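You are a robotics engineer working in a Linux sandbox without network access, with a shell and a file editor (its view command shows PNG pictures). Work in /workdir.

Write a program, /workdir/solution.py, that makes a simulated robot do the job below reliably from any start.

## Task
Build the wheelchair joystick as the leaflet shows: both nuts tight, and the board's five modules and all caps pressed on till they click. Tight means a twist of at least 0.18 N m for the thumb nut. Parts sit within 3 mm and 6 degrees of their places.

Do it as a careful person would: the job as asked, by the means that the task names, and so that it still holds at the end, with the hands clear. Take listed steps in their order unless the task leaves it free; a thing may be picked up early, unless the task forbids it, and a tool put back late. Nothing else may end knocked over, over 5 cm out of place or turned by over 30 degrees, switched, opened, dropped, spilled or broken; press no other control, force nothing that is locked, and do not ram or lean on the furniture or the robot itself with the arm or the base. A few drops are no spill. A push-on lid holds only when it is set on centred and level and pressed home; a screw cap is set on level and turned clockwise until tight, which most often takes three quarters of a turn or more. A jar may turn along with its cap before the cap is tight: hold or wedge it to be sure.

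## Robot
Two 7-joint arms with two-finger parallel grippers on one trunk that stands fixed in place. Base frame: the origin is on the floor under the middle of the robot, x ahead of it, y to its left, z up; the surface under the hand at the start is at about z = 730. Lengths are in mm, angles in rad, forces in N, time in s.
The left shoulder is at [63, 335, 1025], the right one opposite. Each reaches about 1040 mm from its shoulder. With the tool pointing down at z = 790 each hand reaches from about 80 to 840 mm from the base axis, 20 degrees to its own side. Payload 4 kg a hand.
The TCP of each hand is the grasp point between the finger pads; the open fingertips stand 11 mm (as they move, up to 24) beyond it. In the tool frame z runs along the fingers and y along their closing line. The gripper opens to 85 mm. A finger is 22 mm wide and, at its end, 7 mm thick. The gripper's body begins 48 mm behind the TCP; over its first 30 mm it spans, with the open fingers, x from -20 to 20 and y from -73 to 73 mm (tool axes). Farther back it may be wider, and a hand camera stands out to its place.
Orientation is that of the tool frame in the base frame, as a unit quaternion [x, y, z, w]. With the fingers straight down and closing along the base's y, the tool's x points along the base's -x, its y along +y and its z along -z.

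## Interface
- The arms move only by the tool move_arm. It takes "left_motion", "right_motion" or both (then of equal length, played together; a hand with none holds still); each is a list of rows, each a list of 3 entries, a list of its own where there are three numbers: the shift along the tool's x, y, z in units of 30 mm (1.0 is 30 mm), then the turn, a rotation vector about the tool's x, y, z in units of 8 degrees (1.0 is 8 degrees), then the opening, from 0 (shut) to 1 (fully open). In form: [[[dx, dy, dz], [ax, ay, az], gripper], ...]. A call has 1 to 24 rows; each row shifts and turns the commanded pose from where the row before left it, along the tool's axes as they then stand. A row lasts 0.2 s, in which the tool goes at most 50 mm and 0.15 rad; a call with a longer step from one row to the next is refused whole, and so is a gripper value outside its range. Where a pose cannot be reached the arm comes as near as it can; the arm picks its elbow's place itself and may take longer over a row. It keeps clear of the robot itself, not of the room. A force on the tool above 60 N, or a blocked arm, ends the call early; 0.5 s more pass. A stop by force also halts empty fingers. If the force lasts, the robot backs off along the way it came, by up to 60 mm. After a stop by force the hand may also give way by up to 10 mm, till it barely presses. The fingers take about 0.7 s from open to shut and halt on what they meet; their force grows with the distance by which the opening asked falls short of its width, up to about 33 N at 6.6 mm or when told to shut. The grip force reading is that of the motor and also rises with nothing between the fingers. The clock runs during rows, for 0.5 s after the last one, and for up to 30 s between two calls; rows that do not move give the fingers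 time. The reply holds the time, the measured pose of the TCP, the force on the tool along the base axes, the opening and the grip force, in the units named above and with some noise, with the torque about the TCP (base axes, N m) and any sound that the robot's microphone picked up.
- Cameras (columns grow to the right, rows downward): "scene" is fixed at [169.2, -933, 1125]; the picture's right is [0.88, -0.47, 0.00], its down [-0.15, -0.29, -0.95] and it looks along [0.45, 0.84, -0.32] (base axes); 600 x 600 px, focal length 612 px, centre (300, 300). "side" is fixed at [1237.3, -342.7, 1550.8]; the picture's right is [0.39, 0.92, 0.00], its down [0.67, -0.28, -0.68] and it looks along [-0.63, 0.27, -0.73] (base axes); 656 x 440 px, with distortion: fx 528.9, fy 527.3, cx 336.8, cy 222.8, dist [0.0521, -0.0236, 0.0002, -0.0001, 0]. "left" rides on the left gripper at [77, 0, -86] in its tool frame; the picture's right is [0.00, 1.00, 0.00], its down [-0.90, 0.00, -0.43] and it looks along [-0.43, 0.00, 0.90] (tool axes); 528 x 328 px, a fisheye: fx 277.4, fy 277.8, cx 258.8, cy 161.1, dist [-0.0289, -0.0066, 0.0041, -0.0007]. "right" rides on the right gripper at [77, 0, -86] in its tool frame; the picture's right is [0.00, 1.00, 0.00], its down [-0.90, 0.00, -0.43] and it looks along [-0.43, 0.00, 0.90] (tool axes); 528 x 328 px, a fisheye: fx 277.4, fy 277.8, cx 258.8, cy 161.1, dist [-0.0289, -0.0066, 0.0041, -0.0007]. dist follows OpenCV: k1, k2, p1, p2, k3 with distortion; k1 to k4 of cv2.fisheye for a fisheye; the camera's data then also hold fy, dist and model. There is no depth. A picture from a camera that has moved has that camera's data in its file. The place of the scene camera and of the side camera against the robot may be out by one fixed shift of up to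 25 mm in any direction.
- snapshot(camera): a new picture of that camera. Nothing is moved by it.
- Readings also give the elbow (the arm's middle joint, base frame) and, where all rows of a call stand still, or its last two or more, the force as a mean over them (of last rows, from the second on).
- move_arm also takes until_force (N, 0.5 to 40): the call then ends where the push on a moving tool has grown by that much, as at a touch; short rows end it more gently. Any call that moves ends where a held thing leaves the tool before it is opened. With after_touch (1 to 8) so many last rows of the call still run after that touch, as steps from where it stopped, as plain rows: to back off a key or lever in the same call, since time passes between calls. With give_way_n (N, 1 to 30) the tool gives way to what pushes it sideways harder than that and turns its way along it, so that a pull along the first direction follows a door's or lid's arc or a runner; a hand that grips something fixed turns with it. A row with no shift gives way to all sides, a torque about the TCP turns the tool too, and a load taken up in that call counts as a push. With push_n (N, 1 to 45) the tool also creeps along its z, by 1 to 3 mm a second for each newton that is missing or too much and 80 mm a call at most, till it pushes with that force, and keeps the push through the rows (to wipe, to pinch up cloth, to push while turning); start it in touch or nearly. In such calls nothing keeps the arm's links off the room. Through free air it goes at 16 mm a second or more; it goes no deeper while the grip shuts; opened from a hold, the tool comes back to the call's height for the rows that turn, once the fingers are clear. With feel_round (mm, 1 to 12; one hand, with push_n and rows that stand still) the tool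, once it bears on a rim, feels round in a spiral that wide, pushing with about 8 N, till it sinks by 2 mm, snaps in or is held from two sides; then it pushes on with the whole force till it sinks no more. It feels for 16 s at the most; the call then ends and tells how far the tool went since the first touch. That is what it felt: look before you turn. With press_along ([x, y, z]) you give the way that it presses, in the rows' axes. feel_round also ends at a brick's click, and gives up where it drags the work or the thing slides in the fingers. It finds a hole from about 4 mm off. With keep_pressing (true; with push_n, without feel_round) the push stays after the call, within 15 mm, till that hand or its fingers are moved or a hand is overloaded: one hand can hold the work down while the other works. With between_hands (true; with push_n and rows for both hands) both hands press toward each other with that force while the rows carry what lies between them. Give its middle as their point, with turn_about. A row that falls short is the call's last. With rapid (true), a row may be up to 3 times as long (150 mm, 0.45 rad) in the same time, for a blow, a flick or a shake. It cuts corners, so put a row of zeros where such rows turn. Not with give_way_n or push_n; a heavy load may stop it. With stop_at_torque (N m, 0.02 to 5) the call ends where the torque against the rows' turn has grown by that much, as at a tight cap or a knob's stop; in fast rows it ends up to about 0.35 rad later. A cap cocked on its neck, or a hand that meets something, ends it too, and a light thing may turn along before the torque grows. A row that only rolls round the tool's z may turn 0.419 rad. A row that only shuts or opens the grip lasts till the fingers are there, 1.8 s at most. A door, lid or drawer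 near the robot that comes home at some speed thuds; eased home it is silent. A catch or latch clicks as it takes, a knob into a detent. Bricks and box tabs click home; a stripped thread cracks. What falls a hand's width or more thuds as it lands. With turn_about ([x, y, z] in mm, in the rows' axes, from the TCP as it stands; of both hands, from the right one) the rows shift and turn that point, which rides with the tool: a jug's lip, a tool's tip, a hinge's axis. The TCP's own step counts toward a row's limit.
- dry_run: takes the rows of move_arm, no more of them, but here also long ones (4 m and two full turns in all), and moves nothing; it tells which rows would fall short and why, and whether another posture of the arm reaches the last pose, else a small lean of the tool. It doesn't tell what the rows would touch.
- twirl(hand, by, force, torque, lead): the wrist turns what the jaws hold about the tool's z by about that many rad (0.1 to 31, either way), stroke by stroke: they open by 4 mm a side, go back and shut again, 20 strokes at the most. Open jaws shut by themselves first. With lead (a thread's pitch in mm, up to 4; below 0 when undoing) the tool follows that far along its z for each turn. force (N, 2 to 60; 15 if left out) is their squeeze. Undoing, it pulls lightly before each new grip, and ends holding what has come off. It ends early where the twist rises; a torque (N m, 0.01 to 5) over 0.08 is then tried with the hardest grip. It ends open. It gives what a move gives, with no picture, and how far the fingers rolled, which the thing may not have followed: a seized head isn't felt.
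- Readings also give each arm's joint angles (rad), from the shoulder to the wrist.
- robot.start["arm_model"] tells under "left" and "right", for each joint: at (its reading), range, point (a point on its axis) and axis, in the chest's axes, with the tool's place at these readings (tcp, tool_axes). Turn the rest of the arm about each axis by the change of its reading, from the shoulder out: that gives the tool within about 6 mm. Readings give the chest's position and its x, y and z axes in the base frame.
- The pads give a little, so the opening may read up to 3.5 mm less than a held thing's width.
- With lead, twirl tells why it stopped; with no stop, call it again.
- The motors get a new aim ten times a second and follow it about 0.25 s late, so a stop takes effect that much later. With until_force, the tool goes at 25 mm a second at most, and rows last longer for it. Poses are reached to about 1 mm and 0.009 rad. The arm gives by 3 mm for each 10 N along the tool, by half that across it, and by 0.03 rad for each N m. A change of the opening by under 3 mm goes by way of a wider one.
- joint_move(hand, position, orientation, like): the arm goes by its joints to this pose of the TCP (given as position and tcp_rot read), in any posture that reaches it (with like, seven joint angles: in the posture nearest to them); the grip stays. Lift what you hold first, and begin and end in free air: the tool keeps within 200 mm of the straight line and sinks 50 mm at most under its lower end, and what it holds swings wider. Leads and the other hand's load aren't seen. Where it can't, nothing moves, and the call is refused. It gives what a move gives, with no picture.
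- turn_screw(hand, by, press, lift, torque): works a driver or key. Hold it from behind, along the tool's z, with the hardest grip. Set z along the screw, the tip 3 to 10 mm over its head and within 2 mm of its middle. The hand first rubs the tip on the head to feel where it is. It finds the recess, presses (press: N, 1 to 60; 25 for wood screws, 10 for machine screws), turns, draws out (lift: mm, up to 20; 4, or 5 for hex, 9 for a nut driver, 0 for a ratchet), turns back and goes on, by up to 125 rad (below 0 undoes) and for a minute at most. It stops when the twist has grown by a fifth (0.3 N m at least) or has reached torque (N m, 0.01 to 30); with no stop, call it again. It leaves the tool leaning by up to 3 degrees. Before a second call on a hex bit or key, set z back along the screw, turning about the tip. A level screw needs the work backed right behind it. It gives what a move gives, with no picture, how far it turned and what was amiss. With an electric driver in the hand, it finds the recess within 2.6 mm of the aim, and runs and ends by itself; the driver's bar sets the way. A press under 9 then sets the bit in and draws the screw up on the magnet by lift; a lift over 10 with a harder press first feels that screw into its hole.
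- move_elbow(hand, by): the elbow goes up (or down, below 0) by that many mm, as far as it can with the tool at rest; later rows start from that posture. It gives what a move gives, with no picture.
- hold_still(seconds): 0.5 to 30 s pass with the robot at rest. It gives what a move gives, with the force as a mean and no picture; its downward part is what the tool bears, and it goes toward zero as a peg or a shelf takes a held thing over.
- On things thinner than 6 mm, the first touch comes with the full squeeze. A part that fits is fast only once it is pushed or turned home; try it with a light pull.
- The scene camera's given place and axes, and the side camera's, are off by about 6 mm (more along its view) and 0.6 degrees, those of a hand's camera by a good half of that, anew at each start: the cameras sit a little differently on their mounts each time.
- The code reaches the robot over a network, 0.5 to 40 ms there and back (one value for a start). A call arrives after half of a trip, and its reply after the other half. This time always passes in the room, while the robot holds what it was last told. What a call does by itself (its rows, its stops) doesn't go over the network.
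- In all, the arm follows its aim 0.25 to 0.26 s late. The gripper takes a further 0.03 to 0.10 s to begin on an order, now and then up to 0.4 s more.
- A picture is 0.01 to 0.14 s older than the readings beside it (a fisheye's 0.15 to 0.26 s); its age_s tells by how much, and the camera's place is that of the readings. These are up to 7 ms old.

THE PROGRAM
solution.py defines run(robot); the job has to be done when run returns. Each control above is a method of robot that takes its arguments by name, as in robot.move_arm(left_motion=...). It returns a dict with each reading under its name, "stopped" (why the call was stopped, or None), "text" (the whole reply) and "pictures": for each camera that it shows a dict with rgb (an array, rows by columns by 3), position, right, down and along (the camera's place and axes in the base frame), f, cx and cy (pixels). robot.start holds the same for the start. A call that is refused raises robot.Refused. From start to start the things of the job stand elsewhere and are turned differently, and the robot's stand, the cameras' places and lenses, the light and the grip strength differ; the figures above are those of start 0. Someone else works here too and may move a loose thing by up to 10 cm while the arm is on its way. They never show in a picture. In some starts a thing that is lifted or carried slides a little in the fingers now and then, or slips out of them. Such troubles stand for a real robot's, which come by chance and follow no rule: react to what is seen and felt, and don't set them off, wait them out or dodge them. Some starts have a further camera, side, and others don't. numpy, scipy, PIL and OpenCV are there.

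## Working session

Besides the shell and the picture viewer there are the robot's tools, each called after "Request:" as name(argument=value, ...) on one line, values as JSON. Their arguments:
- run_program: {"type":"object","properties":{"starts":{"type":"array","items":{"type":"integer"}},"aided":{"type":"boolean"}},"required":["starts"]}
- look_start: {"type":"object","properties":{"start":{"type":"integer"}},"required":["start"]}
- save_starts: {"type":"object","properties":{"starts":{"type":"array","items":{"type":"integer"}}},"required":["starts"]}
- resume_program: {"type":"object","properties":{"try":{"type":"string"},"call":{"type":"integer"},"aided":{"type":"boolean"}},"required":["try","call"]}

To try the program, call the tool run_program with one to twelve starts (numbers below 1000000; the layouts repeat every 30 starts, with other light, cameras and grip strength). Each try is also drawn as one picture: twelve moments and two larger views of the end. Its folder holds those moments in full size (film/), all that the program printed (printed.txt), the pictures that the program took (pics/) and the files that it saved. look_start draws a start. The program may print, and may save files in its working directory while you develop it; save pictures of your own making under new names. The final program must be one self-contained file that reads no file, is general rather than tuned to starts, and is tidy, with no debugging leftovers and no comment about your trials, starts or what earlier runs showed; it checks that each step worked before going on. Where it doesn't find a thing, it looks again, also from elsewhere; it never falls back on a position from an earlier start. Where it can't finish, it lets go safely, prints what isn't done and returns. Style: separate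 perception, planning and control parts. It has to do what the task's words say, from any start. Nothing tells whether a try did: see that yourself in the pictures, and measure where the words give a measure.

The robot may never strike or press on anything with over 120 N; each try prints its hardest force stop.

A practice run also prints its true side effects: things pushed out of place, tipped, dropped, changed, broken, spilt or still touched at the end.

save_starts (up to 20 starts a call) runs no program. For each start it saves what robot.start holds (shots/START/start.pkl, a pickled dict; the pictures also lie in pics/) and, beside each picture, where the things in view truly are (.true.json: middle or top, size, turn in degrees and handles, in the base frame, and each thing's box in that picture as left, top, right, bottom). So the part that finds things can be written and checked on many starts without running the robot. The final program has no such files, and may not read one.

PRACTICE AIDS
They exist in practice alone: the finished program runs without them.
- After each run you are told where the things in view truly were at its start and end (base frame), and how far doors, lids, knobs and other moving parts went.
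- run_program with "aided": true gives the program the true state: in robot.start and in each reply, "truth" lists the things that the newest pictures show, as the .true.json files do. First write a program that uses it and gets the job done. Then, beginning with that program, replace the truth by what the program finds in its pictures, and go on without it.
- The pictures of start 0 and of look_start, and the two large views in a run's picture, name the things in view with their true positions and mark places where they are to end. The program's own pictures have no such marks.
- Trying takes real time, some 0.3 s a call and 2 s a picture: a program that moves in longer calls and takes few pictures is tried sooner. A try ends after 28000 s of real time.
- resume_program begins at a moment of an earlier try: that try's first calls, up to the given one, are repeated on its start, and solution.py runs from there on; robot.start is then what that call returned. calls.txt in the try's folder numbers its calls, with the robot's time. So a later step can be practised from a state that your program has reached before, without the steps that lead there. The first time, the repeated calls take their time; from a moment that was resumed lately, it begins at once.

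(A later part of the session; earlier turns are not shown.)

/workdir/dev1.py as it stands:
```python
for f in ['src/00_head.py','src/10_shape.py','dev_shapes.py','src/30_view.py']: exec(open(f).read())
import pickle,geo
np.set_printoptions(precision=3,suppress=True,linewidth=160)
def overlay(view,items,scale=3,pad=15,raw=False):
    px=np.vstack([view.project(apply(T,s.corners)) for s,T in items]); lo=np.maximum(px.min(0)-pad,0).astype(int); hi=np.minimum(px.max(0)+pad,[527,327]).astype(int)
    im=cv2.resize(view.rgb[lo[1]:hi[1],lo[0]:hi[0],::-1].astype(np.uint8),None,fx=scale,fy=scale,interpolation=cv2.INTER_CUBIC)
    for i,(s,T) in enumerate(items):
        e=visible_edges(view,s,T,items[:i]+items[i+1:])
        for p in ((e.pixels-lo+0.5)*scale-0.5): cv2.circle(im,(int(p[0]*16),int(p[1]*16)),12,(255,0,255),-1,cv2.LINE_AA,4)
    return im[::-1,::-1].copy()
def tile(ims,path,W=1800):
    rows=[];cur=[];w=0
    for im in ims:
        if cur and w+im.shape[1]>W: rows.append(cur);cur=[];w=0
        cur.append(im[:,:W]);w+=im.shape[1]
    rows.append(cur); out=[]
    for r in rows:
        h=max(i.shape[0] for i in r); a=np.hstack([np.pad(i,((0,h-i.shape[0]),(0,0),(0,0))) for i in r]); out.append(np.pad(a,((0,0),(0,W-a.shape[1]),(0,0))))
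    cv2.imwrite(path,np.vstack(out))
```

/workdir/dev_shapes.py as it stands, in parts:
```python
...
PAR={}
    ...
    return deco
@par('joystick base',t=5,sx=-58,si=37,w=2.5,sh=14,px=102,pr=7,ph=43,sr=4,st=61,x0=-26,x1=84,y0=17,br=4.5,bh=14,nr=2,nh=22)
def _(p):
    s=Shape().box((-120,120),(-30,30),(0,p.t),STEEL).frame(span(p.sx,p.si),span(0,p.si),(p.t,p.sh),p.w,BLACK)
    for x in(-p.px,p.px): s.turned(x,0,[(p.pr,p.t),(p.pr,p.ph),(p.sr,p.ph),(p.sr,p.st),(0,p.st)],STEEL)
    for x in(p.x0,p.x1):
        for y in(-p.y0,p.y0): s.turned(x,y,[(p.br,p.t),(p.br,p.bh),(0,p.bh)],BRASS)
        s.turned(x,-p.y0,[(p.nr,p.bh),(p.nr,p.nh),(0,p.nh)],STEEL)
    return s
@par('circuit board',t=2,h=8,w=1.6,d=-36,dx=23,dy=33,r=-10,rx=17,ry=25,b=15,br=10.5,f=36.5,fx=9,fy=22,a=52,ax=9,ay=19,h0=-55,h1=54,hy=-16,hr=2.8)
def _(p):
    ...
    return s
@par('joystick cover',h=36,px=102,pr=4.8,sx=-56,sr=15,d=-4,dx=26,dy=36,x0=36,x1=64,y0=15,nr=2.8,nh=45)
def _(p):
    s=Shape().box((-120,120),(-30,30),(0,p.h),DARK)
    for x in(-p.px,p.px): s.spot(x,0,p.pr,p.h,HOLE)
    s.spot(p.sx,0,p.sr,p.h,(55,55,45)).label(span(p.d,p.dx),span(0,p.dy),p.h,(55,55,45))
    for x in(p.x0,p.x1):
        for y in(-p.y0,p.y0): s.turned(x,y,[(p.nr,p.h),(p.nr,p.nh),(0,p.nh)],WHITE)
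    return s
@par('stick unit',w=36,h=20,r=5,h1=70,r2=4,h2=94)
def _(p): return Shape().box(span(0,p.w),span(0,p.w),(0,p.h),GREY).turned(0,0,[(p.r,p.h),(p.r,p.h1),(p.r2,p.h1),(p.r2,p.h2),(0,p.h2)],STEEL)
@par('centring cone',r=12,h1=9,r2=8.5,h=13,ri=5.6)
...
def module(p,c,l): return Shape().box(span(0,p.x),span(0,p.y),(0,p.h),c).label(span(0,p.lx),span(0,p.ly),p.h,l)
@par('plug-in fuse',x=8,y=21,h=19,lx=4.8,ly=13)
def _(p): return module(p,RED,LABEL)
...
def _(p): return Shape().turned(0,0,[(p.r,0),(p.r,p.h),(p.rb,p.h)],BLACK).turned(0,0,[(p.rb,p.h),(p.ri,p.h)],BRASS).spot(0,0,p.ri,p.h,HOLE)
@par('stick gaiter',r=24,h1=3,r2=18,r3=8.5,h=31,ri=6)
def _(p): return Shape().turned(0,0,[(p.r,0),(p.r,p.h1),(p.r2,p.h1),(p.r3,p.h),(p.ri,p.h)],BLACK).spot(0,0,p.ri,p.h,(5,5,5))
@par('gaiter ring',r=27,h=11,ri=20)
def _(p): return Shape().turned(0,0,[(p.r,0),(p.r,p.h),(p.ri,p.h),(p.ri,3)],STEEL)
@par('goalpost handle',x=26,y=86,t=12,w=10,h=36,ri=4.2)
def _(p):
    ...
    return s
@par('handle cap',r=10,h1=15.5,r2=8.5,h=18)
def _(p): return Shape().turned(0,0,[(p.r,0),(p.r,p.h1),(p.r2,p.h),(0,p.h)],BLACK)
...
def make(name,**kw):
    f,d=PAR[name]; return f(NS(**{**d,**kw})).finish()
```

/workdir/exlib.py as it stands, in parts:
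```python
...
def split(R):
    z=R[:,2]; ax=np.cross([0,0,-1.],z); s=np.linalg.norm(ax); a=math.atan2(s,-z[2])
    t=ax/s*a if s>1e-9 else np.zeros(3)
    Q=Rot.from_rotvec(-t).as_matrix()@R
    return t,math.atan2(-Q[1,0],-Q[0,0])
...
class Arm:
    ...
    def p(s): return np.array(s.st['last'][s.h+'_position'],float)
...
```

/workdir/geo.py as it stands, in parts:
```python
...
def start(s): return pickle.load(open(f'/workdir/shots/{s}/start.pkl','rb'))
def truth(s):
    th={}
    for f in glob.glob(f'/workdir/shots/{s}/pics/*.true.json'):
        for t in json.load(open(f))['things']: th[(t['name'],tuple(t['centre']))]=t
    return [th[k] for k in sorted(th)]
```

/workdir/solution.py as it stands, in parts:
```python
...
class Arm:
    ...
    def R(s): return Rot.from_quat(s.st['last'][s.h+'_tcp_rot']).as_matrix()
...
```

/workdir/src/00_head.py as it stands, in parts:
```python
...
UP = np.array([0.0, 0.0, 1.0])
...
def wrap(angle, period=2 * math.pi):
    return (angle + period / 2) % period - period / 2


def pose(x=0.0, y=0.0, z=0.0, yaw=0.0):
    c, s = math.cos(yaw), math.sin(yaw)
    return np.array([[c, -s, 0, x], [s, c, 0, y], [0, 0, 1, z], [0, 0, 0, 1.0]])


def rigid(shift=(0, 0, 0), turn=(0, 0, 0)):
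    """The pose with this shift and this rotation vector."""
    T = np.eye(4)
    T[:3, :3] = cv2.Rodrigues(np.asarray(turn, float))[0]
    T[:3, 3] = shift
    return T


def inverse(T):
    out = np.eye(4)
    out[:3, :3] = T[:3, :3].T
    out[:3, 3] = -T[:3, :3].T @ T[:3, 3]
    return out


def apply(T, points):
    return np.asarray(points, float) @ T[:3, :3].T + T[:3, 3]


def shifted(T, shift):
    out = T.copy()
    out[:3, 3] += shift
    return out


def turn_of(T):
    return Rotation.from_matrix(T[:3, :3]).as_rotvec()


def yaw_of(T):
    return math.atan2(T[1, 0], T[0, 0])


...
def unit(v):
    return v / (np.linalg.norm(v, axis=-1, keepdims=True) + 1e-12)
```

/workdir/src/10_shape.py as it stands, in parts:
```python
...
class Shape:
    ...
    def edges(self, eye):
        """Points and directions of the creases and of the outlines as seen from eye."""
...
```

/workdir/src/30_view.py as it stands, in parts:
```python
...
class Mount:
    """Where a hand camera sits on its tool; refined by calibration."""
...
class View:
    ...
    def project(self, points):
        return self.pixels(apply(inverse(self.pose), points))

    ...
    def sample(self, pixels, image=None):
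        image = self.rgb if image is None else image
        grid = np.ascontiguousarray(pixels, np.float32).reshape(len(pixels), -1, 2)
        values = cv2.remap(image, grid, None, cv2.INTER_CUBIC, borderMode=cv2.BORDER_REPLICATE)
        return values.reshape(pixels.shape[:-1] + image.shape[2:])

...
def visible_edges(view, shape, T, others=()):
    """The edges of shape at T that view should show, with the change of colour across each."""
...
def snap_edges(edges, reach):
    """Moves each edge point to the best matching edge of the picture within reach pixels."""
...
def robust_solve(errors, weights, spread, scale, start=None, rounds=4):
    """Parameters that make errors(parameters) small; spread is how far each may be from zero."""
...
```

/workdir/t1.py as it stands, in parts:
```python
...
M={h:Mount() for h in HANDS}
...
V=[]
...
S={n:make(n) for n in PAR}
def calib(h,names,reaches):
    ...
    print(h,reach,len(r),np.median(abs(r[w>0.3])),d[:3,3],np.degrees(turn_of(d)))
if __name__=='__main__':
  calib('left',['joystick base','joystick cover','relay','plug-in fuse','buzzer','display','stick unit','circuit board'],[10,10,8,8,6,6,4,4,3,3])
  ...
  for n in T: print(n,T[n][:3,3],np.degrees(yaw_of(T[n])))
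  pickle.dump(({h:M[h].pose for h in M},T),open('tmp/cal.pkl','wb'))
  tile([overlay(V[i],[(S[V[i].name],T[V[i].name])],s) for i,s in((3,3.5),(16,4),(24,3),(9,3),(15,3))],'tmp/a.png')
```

View /workdir/tmp/a.png

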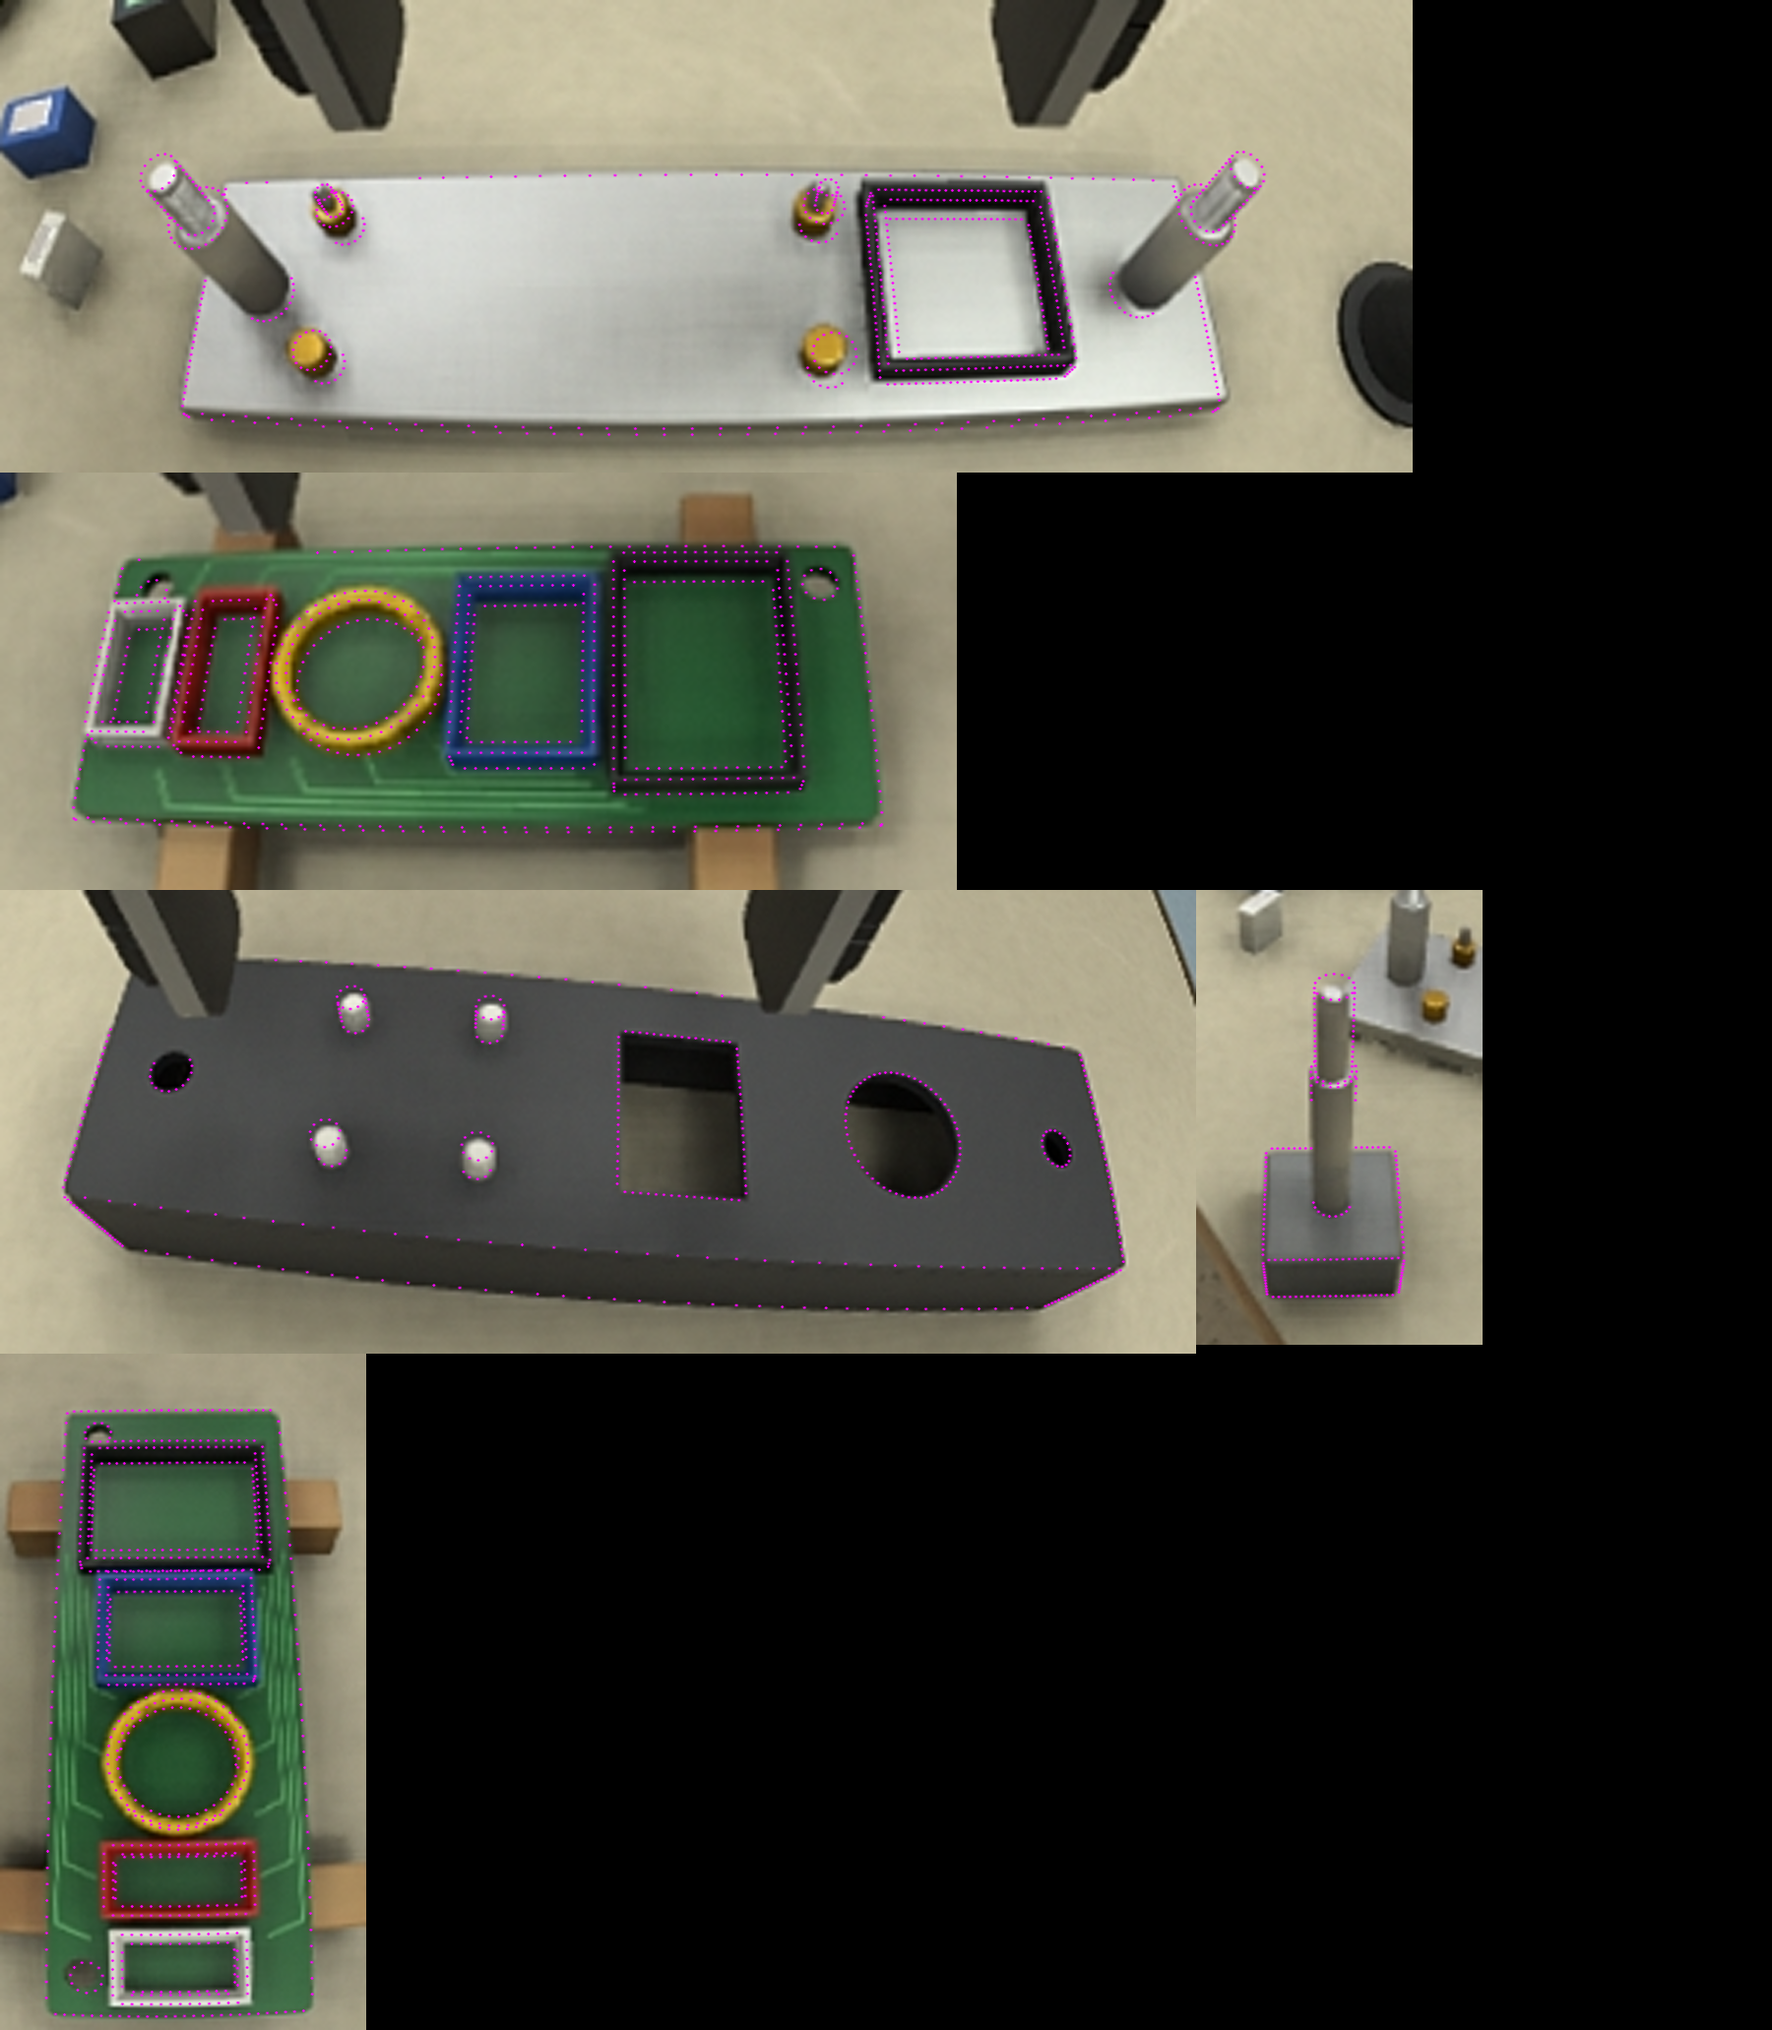

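```bash
cd /workdir; python3 - <<'EOF'
s=open('dev_shapes.py').read()
s=s.replace("nr=2,nh=22)","nr=2,nh=22,sc=58.5,sr2=2.8)").replace("(p.sr,p.st),(0,p.st)]","(p.sr,p.sc),(p.sr2,p.st),(0,p.st)]")
s=s.replace("nr=2.8,nh=45)","nr=2.8,nh=45,nc=43.5,nr2=2)").replace("[(p.nr,p.h),(p.nr,p.nh),(0,p.nh)],WHITE","[(p.nr,p.h),(p.nr,p.nc),(p.nr2,p.nh),(0,p.nh)],WHITE")
s=s.replace("h1=70,r2=4,h2=94)","h1=70,r2=3.5,h2=94,hc=92,r3=2.3)").replace("(p.r2,p.h2),(0,p.h2)]","(p.r2,p.hc),(p.r3,p.h2),(0,p.h2)]")
open('dev_shapes.py','w').write(s)
EOF
cat > t2.py <<'EOF'
exec(open('t1.py').read().split("if __name__")[0])
m,T=pickle.load(open('tmp/cal.pkl','rb'))
for h in m: M[h].pose=m[h]
from scipy.spatial import cKDTree
P={n:dict(PAR[n][1]) for n in PAR}
def fit(n,reach,fixed=()):
    h='right' if n in('stick gaiter','gaiter ring','handle cap','goalpost handle','cap') else 'left'
    S[n]=make(n,**P[n]); E=[]
    for v in V:
        if v.hand==h and np.linalg.norm(v.eye-T[n][:3,3])<235:
            e=visible_edges(v,S[n],T[n])
            if len(e.points)>15:
                eye=apply(inverse(T[n]),v.eye); idx=cKDTree(S[n].edges(eye)[0]).query(e.points)[1]
                E.append((snap_edges(e,reach),eye,idx))
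    keys=[k for k in P[n] if k not in fixed]
    base=[S[n].edges(eye)[0] for e,eye,idx in E]
    D=[]
    for k in keys:
        for d in(1e-4,-1e-4):
            s=make(n,**{**P[n],k:P[n][k]+d}); pts=[s.edges(eye)[0] for e,eye,idx in E]
            if all(len(a)==len(b) and abs(a-b).max()<0.01 for a,b in zip(pts,base)): break
        else: pts=base
        D.append([((a-b)/d)[idx] for a,b,(e,eye,idx) in zip(pts,base,E)])
    D=[np.array([d[i] for d in D]) for i in range(len(E))]
    def err(x):
        Tn=T[n]@pose(x[0],x[1],0,x[2])
        return np.concatenate([((e.view.project(apply(Tn,e.points+np.tensordot(x[3:],d,1)))-e.pixels)*e.normals).sum(1) for (e,eye,idx),d in zip(E,D)])
    w=np.concatenate([e.weights for e,_,_ in E])
    x,r=robust_solve(err,w,np.array([5,5,.1]+[1.0]*len(keys)),reach/2.5)
    T[n]=T[n]@pose(x[0],x[1],0,x[2])
    for k,d in zip(keys,x[3:]): P[n][k]+=d
    S[n]=make(n,**P[n])
    return len(E),np.median(abs(r[w>0.3]))
for it,reach in enumerate([5,4,3,2,2]):
    for n in PAR:
        for k in range(2): q=fit(n,reach)
        if it==4: print(n,q,{k:round(float(v),2) for k,v in P[n].items()},T[n][:2,3])
    calib('left',['joystick base','joystick cover','relay','plug-in fuse','buzzer','display','stick unit','circuit board'],[reach])
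    calib('right',['stick gaiter','gaiter ring','handle cap','goalpost handle','cap'],[reach])
pickle.dump(({h:M[h].pose for h in M},T,P),open('tmp/cal2.pkl','wb'))
EOF
time python3 t2.py
```

```text
[-0.446 -0.061 -0.02 ]
left 5 27099 0.5608571162688973 [ 2.53   1.018 -6.747] [-0.336  0.171  0.405]
right 5 4516 0.4437533496931203 [1.411 0.423 7.937] [-0.219  0.138 -0.237]
left 4 27153 0.5340358881045345 [ 2.503  0.876 -6.829] [-0.396  0.175  0.407]
right 4 4454 0.41682995232001596 [1.425 0.391 7.977] [-0.234  0.132 -0.248]
left 3 27278 0.5102052762108799 [ 2.484  0.877 -6.875] [-0.403  0.178  0.407]
right 3 4475 0.34294626666128775 [1.469 0.34  7.963] [-0.259  0.112 -0.279]
left 2 27182 0.4689466613783334 [ 2.453  0.931 -6.907] [-0.389  0.186  0.405]
right 2 4476 0.301590422925338 [1.52  0.297 7.95 ] [-0.279  0.093 -0.306]
joystick base (16, np.float64(0.6004572467212033)) {'t': 7.48, 'sx': -55.29, 'si': 40.3, 'w': 0.47, 'sh': 19.48, 'px': 102.04, 'pr': 6.21, 'ph': 42.72, 'sr': 3.93, 'st': 60.13, 'x0': -22.93, 'x1': 85.08, 'y0': 16.8, 'br': 4.33, 'bh': 17.17, 'nr': 1.84, 'nh': 25.91, 'sc': 59.0, 'sr2': 2.9} [449.853  64.988]
circuit board (9, np.float64(0.4670056167087535)) {'t': 2.55, 'h': 7.5, 'w': 1.76, 'd': -36.22, 'dx': 23.69, 'dy': 33.23, 'r': -10.02, 'rx': 18.11, 'ry': 25.98, 'b': 14.91, 'br': 11.07, 'f': 35.95, 'fx': 10.18, 'fy': 22.82, 'a': 51.51, 'ax': 10.52, 'ay': 19.91, 'h0': -54.53, 'h1': 52.41, 'hy': -15.37, 'hr': 2.06} [391.783 374.161]
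joystick cover (9, np.float64(0.36710975901664555)) {'h': 36.59, 'px': 102.03, 'pr': 4.69, 'sx': -55.09, 'sr': 14.87, 'd': -4.11, 'dx': 25.5, 'dy': 35.59, 'x0': 35.99, 'x1': 64.0, 'y0': 15.11, 'nr': 2.89, 'nh': 43.43, 'nc': 42.05, 'nr2': 2.21} [742.728 373.141]
stick unit (7, np.float64(0.3736075937631166)) {'w': 34.9, 'h': 20.76, 'r': 4.92, 'h1': 70.14, 'r2': 3.31, 'h2': 93.63, 'hc': 92.07, 'r3': 1.99} [312.181  71.801]
centring cone (12, np.float64(0.4067095010741367)) {'r': 12.58, 'h1': 7.91, 'r2': 9.02, 'h': 12.01, 'ri': 5.44} [607.031  33.802]
plug-in fuse (4, np.float64(0.35948922631763724)) {'x': 7.27, 'y': 19.98, 'h': 18.65, 'lx': 4.81, 'ly': 12.74} [465.534 519.774]
radio module (13, np.float64(0.3034779243523936)) {'x': 7.55, 'y': 17.44, 'h': 20.32, 'lx': 7.57, 'ly': 10.29} [363.553 205.837]
relay (12, np.float64(0.3680641210509405)) {'x': 15.58, 'y': 23.38, 'h': 18.29, 'lx': 9.79, 'ly': 14.36} [385.026 246.978]
display (10, np.float64(0.31035044818958046)) {'x': 21.48, 'y': 31.39, 'h': 28.01, 'lx': 11.67, 'ly': 24.59} [436.835 242.021]
buzzer (12, np.float64(0.3493604508901166)) {'r': 9.6, 'h': 15.3, 'ri': 1.68} [305.063 305.33 ]
thumb nut (8, np.float64(0.6376255291853905)) {'r': 12.67, 'h': 12.46, 'rb': 7.01, 'ri': 4.72} [628.948 104.787]
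stick gaiter (10, np.float64(0.24417478150483424)) {'r': 23.92, 'h1': 2.84, 'r2': 17.92, 'r3': 8.45, 'h': 30.9, 'ri': 5.68} [ 543.178 -101.77 ]
gaiter ring (3, np.float64(0.285329855239304)) {'r': 26.58, 'h': 11.11, 'ri': 20.07} [ 464.164 -405.216]
goalpost handle (8, np.float64(0.46184653902657563)) {'x': 25.73, 'y': 83.81, 't': 11.63, 'w': 7.86, 'h': 34.64, 'ri': 4.0} [ 620.201 -173.454]
handle cap (8, np.float64(0.2573528373844278)) {'r': 9.47, 'h1': 15.75, 'r2': 9.96, 'h': 16.06} [ 409.305 -115.563]
cap (9, np.float64(0.2676321600336785)) {'r': 8.62, 'h1': 12.67, 'r2': 8.96, 'h': 12.97} [ 469.34  -145.273]
left 2 27214 0.46473545956258816 [ 2.441  0.957 -6.928] [-0.384  0.189  0.402]
right 2 4471 0.2971524044350176 [1.534 0.276 7.957] [-0.289  0.088 -0.311]
real	1m16.222s
user	1m21.170s
sys	0m0.434s
```

```bash
cd /workdir; cat > t3.py <<'EOF'
exec(open('t1.py').read().split("if __name__")[0])
m,T,P=pickle.load(open('tmp/cal2.pkl','rb'))
for h in m: M[h].pose=m[h]
def ortho(v,Tn,X,Y,z,s,vert=None):
    xs=np.arange(X[0]*s,X[1]*s)/s; ys=np.arange(Y[1]*s,Y[0]*s,-1)/s
    x,y=np.meshgrid(xs,ys)
    Q=np.stack([x,y,x*0+z],-1) if vert is None else (np.stack([x,x*0+z,y],-1) if vert=='y' else np.stack([x*0+z,x,y],-1))
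    im=np.clip(255*(np.clip(v.sample(v.project(apply(Tn,Q))),0,255)/255)**0.7,0,255)[...,::-1].astype(np.uint8).copy()
    for g in range(int(np.ceil(X[0]/5)*5),X[1],5):
        u=int((g-X[0])*s); cv2.line(im,(u,0),(u,8),(0,0,255)); cv2.putText(im,str(g),(u-8,20),0,0.35,(0,0,255))
        for k in range(int(np.ceil(Y[0]/5)*5),Y[1],5): cv2.circle(im,(u,int((Y[1]-k)*s)),1,(0,0,255),-1)
    for k in range(int(np.ceil(Y[0]/5)*5),Y[1],5): cv2.putText(im,str(k),(0,int((Y[1]-k)*s)+4),0,0.35,(0,0,255))
    return im
if __name__=='__main__':
  b=T['joystick base'];c=T['circuit board']
  tile([ortho(V[0],b,(-82,-15),(-27,27),16,9),ortho(V[2],b,(-82,-15),(-27,27),16,9),ortho(V[4],b,(-82,-15),(-27,27),16,9),
   ortho(V[6],b,(70,120),(-2,66),0,9,'y'),ortho(V[8],b,(70,120),(-2,36),-17,9,'y'),ortho(V[8],b,(70,120),(-2,36),-30,9,'y'),ortho(V[2],b,(-82,-42),(-2,36),-21,9,'y'),
   ortho(V[15],c,(25,63),(-25,15),2,12),ortho(V[18],c,(25,63),(-25,15),2,12),ortho(V[17],c,(-63,-25),(-25,15),2,12)],'tmp/a.png',1830)
EOF
python3 t3.py
```

```text
[-0.446 -0.061 -0.02 ]
```

View /workdir/tmp/a.png

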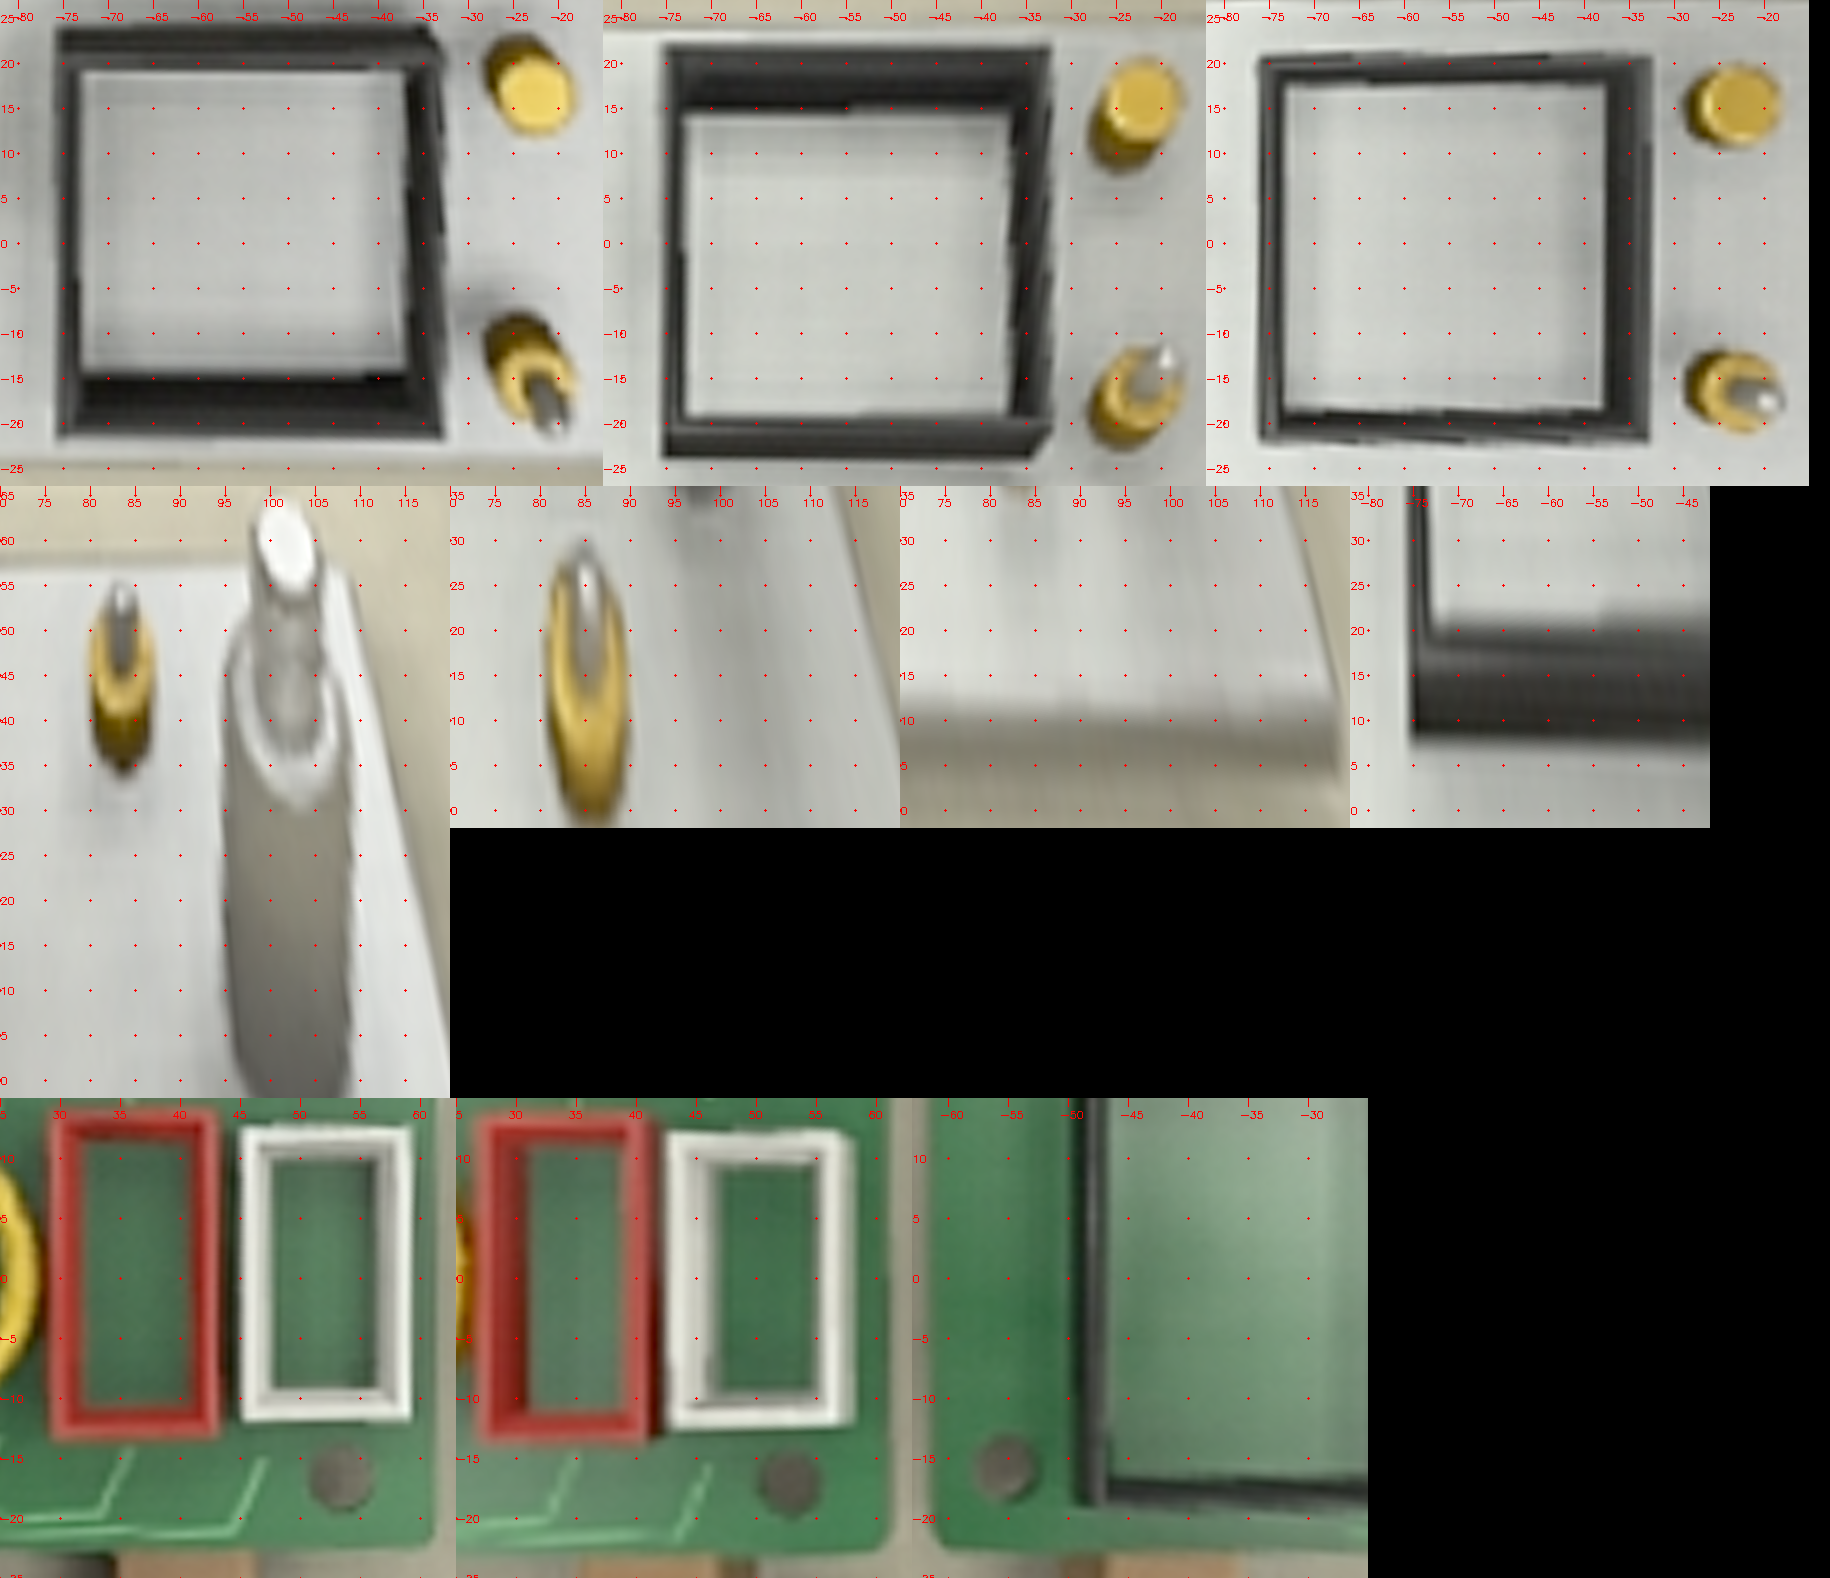

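```bash
cd /workdir; cat > exlib2.py <<'EOF'
import pickle,time
SHOULDER={'left':np.array([63,335,1025.]),'right':np.array([63,-335,1025.])}
FLIP=np.diag([-1.,1,-1,1])
def tool_pose(position,yaw,tilt=(0,0,0)):
    return rigid(position,tilt)@pose(yaw=yaw)@FLIP
def tool_angles(T):
    axis=np.cross(-UP,T[:3,2]); tilt=unit(axis)*math.atan2(np.linalg.norm(axis),-T[2,2])
    return yaw_of(rigid(turn=-tilt)@T@FLIP),tilt
def wrist_from_shoulder(hand,T): return T[:3,3]-310*T[:3,2]-SHOULDER[hand]
def roll_of(hand,T):
    w=wrist_from_shoulder(hand,T); return (tool_angles(T)[0]-math.atan2(w[1],w[0]))%(2*math.pi)
class Arm:
    def __init__(s,robot,hand,st):
        s.r=robot; s.h=hand; s.st=st; s.g=1.0; s.aim=s.pose
    def get(s,k): return np.array(s.st['last'][s.h+'_'+k],float)
    @property
    def pose(s):
        T=np.eye(4); T[:3,:3]=Rotation.from_quat(s.get('tcp_rot')).as_matrix(); T[:3,3]=s.get('position'); return T
    def rows(s,targets,step):
        out=[]; q=s.get('joint angles')[6]; roll=math.pi+(q if s.h=='right' else -q); here=s.aim
        for T in targets:
            (y0,t0),(y1,t1)=tool_angles(here),tool_angles(T)
            a0,a1=[math.atan2(*wrist_from_shoulder(s.h,X)[1::-1]) for X in (here,T)]
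            want=roll_of(s.h,T)-roll+a1-a0
            dy=want+wrap(y1-y0-want); roll+=dy-(a1-a0)
            p0,p1=here[:3,3],T[:3,3]
            n=max(1,math.ceil(max(np.linalg.norm(p1-p0)/step,(abs(dy)+np.linalg.norm(t1-t0))/0.145)))
            for k in range(1,n+1):
                N=tool_pose(p0+(p1-p0)*k/n,y0+dy*k/n,t0+(t1-t0)*k/n); D=inverse(here)@N; here=N
                out.append([(D[:3,3]/30).tolist(),(np.degrees(turn_of(D))/8).tolist(),float(s.g)])
        s.aim=here; return out
    def run(s,rows,**kw):
        for i in range(0,len(rows),24):
            r=s.st['last']=s.r.move_arm(**{s.h+'_motion':rows[i:i+24]},**kw)
            if r['stopped']: break
        return r
    def go(s,*targets,g=None,step=45,hold=0,**kw):
        if g is not None: s.g=g
        r=s.run(s.rows(targets,step)+[[[0,0,0],[0,0,0],float(s.g)]]*hold,**kw)
        D=inverse(s.aim)@s.pose
        if r['stopped']: print('STOP',r['stopped']); s.aim=s.pose
        elif np.linalg.norm(D[:3,3])>6 or np.linalg.norm(turn_of(D))>0.03: print('SHORT',D[:3,3],turn_of(D),r['text'][:150]); s.aim=s.pose
        elif hold and not kw: s.aim=s.aim@rigid(D[:3,3]*0.6,turn_of(D)*0.6)
        return r
    def hop(s,T,z,**kw):
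        a=s.aim.copy(); a[2,3]=max(z,a[2,3]); b=T.copy(); b[2,3]=max(z,b[2,3]); return s.go(a,b,T,**kw)
    def snap(s,name=''):
        c=dict(s.r.snapshot(camera=s.h)['pictures'][s.h]); c.update(tcp=s.get('position'),R=s.pose[:3,:3],hand=s.h,width=float(s.get('gripper_width')),name=name,q=s.get('joint angles'))
        o='left' if s.h=='right' else 'right'; c['other']=(s.st['last'][o+'_position'],s.st['last'][o+'_tcp_rot'],s.st['last'][o+'_gripper_width']); return c
def looking(c,yaw,inc,dist):
    d=np.array([math.cos(yaw),math.sin(yaw),0])
    T=tool_pose([0,0,0],yaw,np.cross(-UP,d)*(inc-math.radians(25.5)))
    C=T@Mount().pose
    return shifted(T,np.array(c)-C[:3,2]*dist-C[:3,3])
EOF
cat src/00_head.py src/10_shape.py dev_shapes.py src/30_view.py exlib2.py > solution.py; cat >> solution.py <<'EOF'
def run(robot):
    st={'last':robot.start}
    L=Arm(robot,'left',st);R=Arm(robot,'right',st)
    T={t['name']:t for t in robot.start['truth']}
    pics=[]; rad=math.radians
    R.go(tool_pose([350,-560,1000],rad(90)))
    def look(A,n,c,yaw,inc,dist):
        P=looking(c,yaw,rad(inc),dist)
        if not 0.45<roll_of(A.h,P)<5.83 or np.linalg.norm(wrist_from_shoulder(A.h,P))>715: print('skip',n); return
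        A.hop(P,880,hold=4); pics.append(A.snap(n)); print(n,P[:3,3].round(),A.get('joint angles'),round(roll_of(A.h,P)-math.pi,2))
    for n,offs,d,z in(('joystick base',(-60,75),175,750),('circuit board',(-20,25),140,748),('joystick cover',(-60,60),165,765)):
        t=T[n]; y=rad(t['yaw'])
        for off in offs:
            c=np.array(t['centre'])+[off*math.cos(y),off*math.sin(y),0]; c[2]=z
            for a in sorted([y+k*math.pi/2 for k in range(4)],key=lambda a:roll_of('left',tool_pose(c,a))):
                side=abs(math.sin(a-y))>0.5
                look(L,n,c,a,25.5,d)
                if side and 'cover' not in n: look(L,n,c,a,58,d+10)
    pickle.dump(pics,open('pics.pkl','wb'))
    # undersides
    def inspect(n,A,B,grip_z,width,ytool):
        t=T[n]; c=np.array(t['centre'],float); c[2]=730+grip_z
        ya=min([rad(t['yaw']+ytool+k*180) for k in(0,1)],key=lambda a:abs(roll_of(A.h,tool_pose(c,a))-math.pi))
        G=tool_pose(c,ya); A.hop(shifted(G,[0,0,50]),900,g=min(1,(width+20)/85),hold=2); A.go(G,step=15,hold=2)
        r=A.go(g=0,hold=1); print(n,'width',A.get('gripper_width'),A.get('grip_force'),A.get('wrist_force')); pics.append(A.snap('held '+n))
        A.go(shifted(G,[0,0,60]),step=15,hold=4); pics.append(A.snap('held '+n)); print(A.get('wrist_force'))
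        s=1 if A.h=='left' else -1
        H=tool_pose([450,60*s,1080],rad(90*s)); A.hop(H,950,hold=3)
        for inc in(90,122):
            P=looking(H[:3,3]-[0,0,grip_z-8],rad(90*s),rad(inc),170)
            B.go(P,hold=4); pics.append(B.snap('under '+n))
        B.go(shifted(P,[0,-150*s,50]))
        A.hop(shifted(G,[0,0,40]),950,hold=1); A.go(shifted(G,[0,0,1]),step=10,hold=1); A.go(g=min(1,(width+20)/85),hold=1); A.go(shifted(G,[0,0,150]))
        pickle.dump(pics,open('pics.pkl','wb'))
    L.hop(tool_pose([420,350,1000],rad(-90)),950)
    for n,z,w,y in(('stick gaiter',23,48,0),('gaiter ring',21,54,0),('goalpost handle',26,26,90),('handle cap',28,20,0),('thumb nut',26,26,0),('centring cone',26,24,0)): inspect(n,R,L,z,w,y)
EOF
python3 -c "
from geo import *
for s in (13,15,1,5):
  print(s,[(t['name'],t['centre'][:2],t['yaw']) for t in truth(s)])"
```

```text
13 [('buzzer', [482.0, 480.0], -42.0), ('centring cone', [645.0, 202.0], -170.0), ('circuit board', [400.0, 359.0], -60.0), ('display', [367.0, 499.0], 83.0), ('gaiter ring', [389.0, -33.0], -117.0), ('goalpost handle', [516.0, -307.0], -99.0), ('handle cap', [406.0, -161.0], 47.0), ('joystick base', [492.0, 12.0], -82.0), ('joystick cover', [616.0, 361.0], -81.0), ('plug-in fuse', [583.0, 209.0], 109.0), ('radio module', [509.0, 431.0], -41.0), ('relay', [344.0, 221.0], -147.0), ('stick gaiter', [590.0, -124.0], 14.0), ('stick unit', [408.0, 242.0], 139.0), ('thumb nut', [589.0, -205.0], 100.0), ('thumb nut', [639.0, -222.0], 83.0)]
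15 [('buzzer', [459.0, 13.0], -71.0), ('centring cone', [417.0, 290.0], 166.0), ('circuit board', [518.0, 168.0], -78.0), ('display', [390.0, 193.0], 92.0), ('gaiter ring', [528.0, -290.0], 3.0), ('goalpost handle', [488.0, -206.0], 119.0), ('handle cap', [770.0, -403.0], -164.0), ('joystick base', [562.0, -78.0], 10.0), ('joystick cover', [630.0, 156.0], -100.0), ('plug-in fuse', [397.0, 55.0], 0.0), ('radio module', [367.0, 328.0], 137.0), ('relay', [427.0, 124.0], -70.0), ('stick gaiter', [469.0, -595.0], 20.0), ('stick unit', [352.0, -9.0], 177.0), ('thumb nut', [358.0, -181.0], 94.0), ('thumb nut', [595.0, -212.0], -17.0)]
1 [('buzzer', [878.0, 90.0], 2.0), ('centring cone', [726.0, -107.0], 33.0), ('circuit board', [477.0, 206.0], -90.0), ('display', [429.0, 335.0], 180.0), ('gaiter ring', [565.0, -530.0], -102.0), ('goalpost handle', [719.0, -214.0], -173.0), ('handle cap', [565.0, -429.0], -89.0), ('joystick base', [614.0, -35.0], -97.0), ('joystick cover', [720.0, 170.0], -92.0), ('plug-in fuse', [431.0, 378.0], 40.0), ('radio module', [630.0, 340.0], -154.0), ('relay', [733.0, 403.0], -31.0), ('stick gaiter', [469.0, -188.0], 93.0), ('stick unit', [529.0, 387.0], 109.0), ('thumb nut', [654.0, -382.0], -129.0), ('thumb nut', [739.0, -33.0], -157.0)]
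5 [('buzzer', [789.0, 280.0], -32.0), ('centring cone', [632.0, -2.0], -41.0), ('circuit board', [523.0, 250.0], -102.0), ('display', [411.0, 342.0], 21.0), ('gaiter ring', [576.0, -166.0], 99.0), ('goalpost handle', [571.0, -361.0], -112.0), ('handle cap', [376.0, -243.0], -107.0), ('joystick base', [503.0, 45.0], -109.0), ('joystick cover', [694.0, 273.0], -89.0), ('plug-in fuse', [541.0, 492.0], 177.0), ('radio module', [735.0, 87.0], -99.0), ('relay', [520.0, 401.0], -50.0), ('stick gaiter', [661.0, -302.0], 9.0), ('stick unit', [392.0, 36.0], 30.0), ('thumb nut', [553.0, -256.0], -118.0), ('thumb nut', [744.0, -77.0], -78.0)]
```

```bash
cd /workdir; sed -i "s/1080\],rad(90\*s))/1080],rad(-90*s))/; s/rad(inc),170)/rad(inc),180)/; s/,('centring cone',26,24,0)): inspect(n,R,L,z,w,y)/): inspect(n,R,L,z,w,y)\n    L.go(tool_pose([420,350,1050],rad(-90))); R.go(tool_pose([420,-350,1050],rad(90))); inspect('centring cone',L,R,26,24,0)/" solution.py
```

```text
(no output)
```

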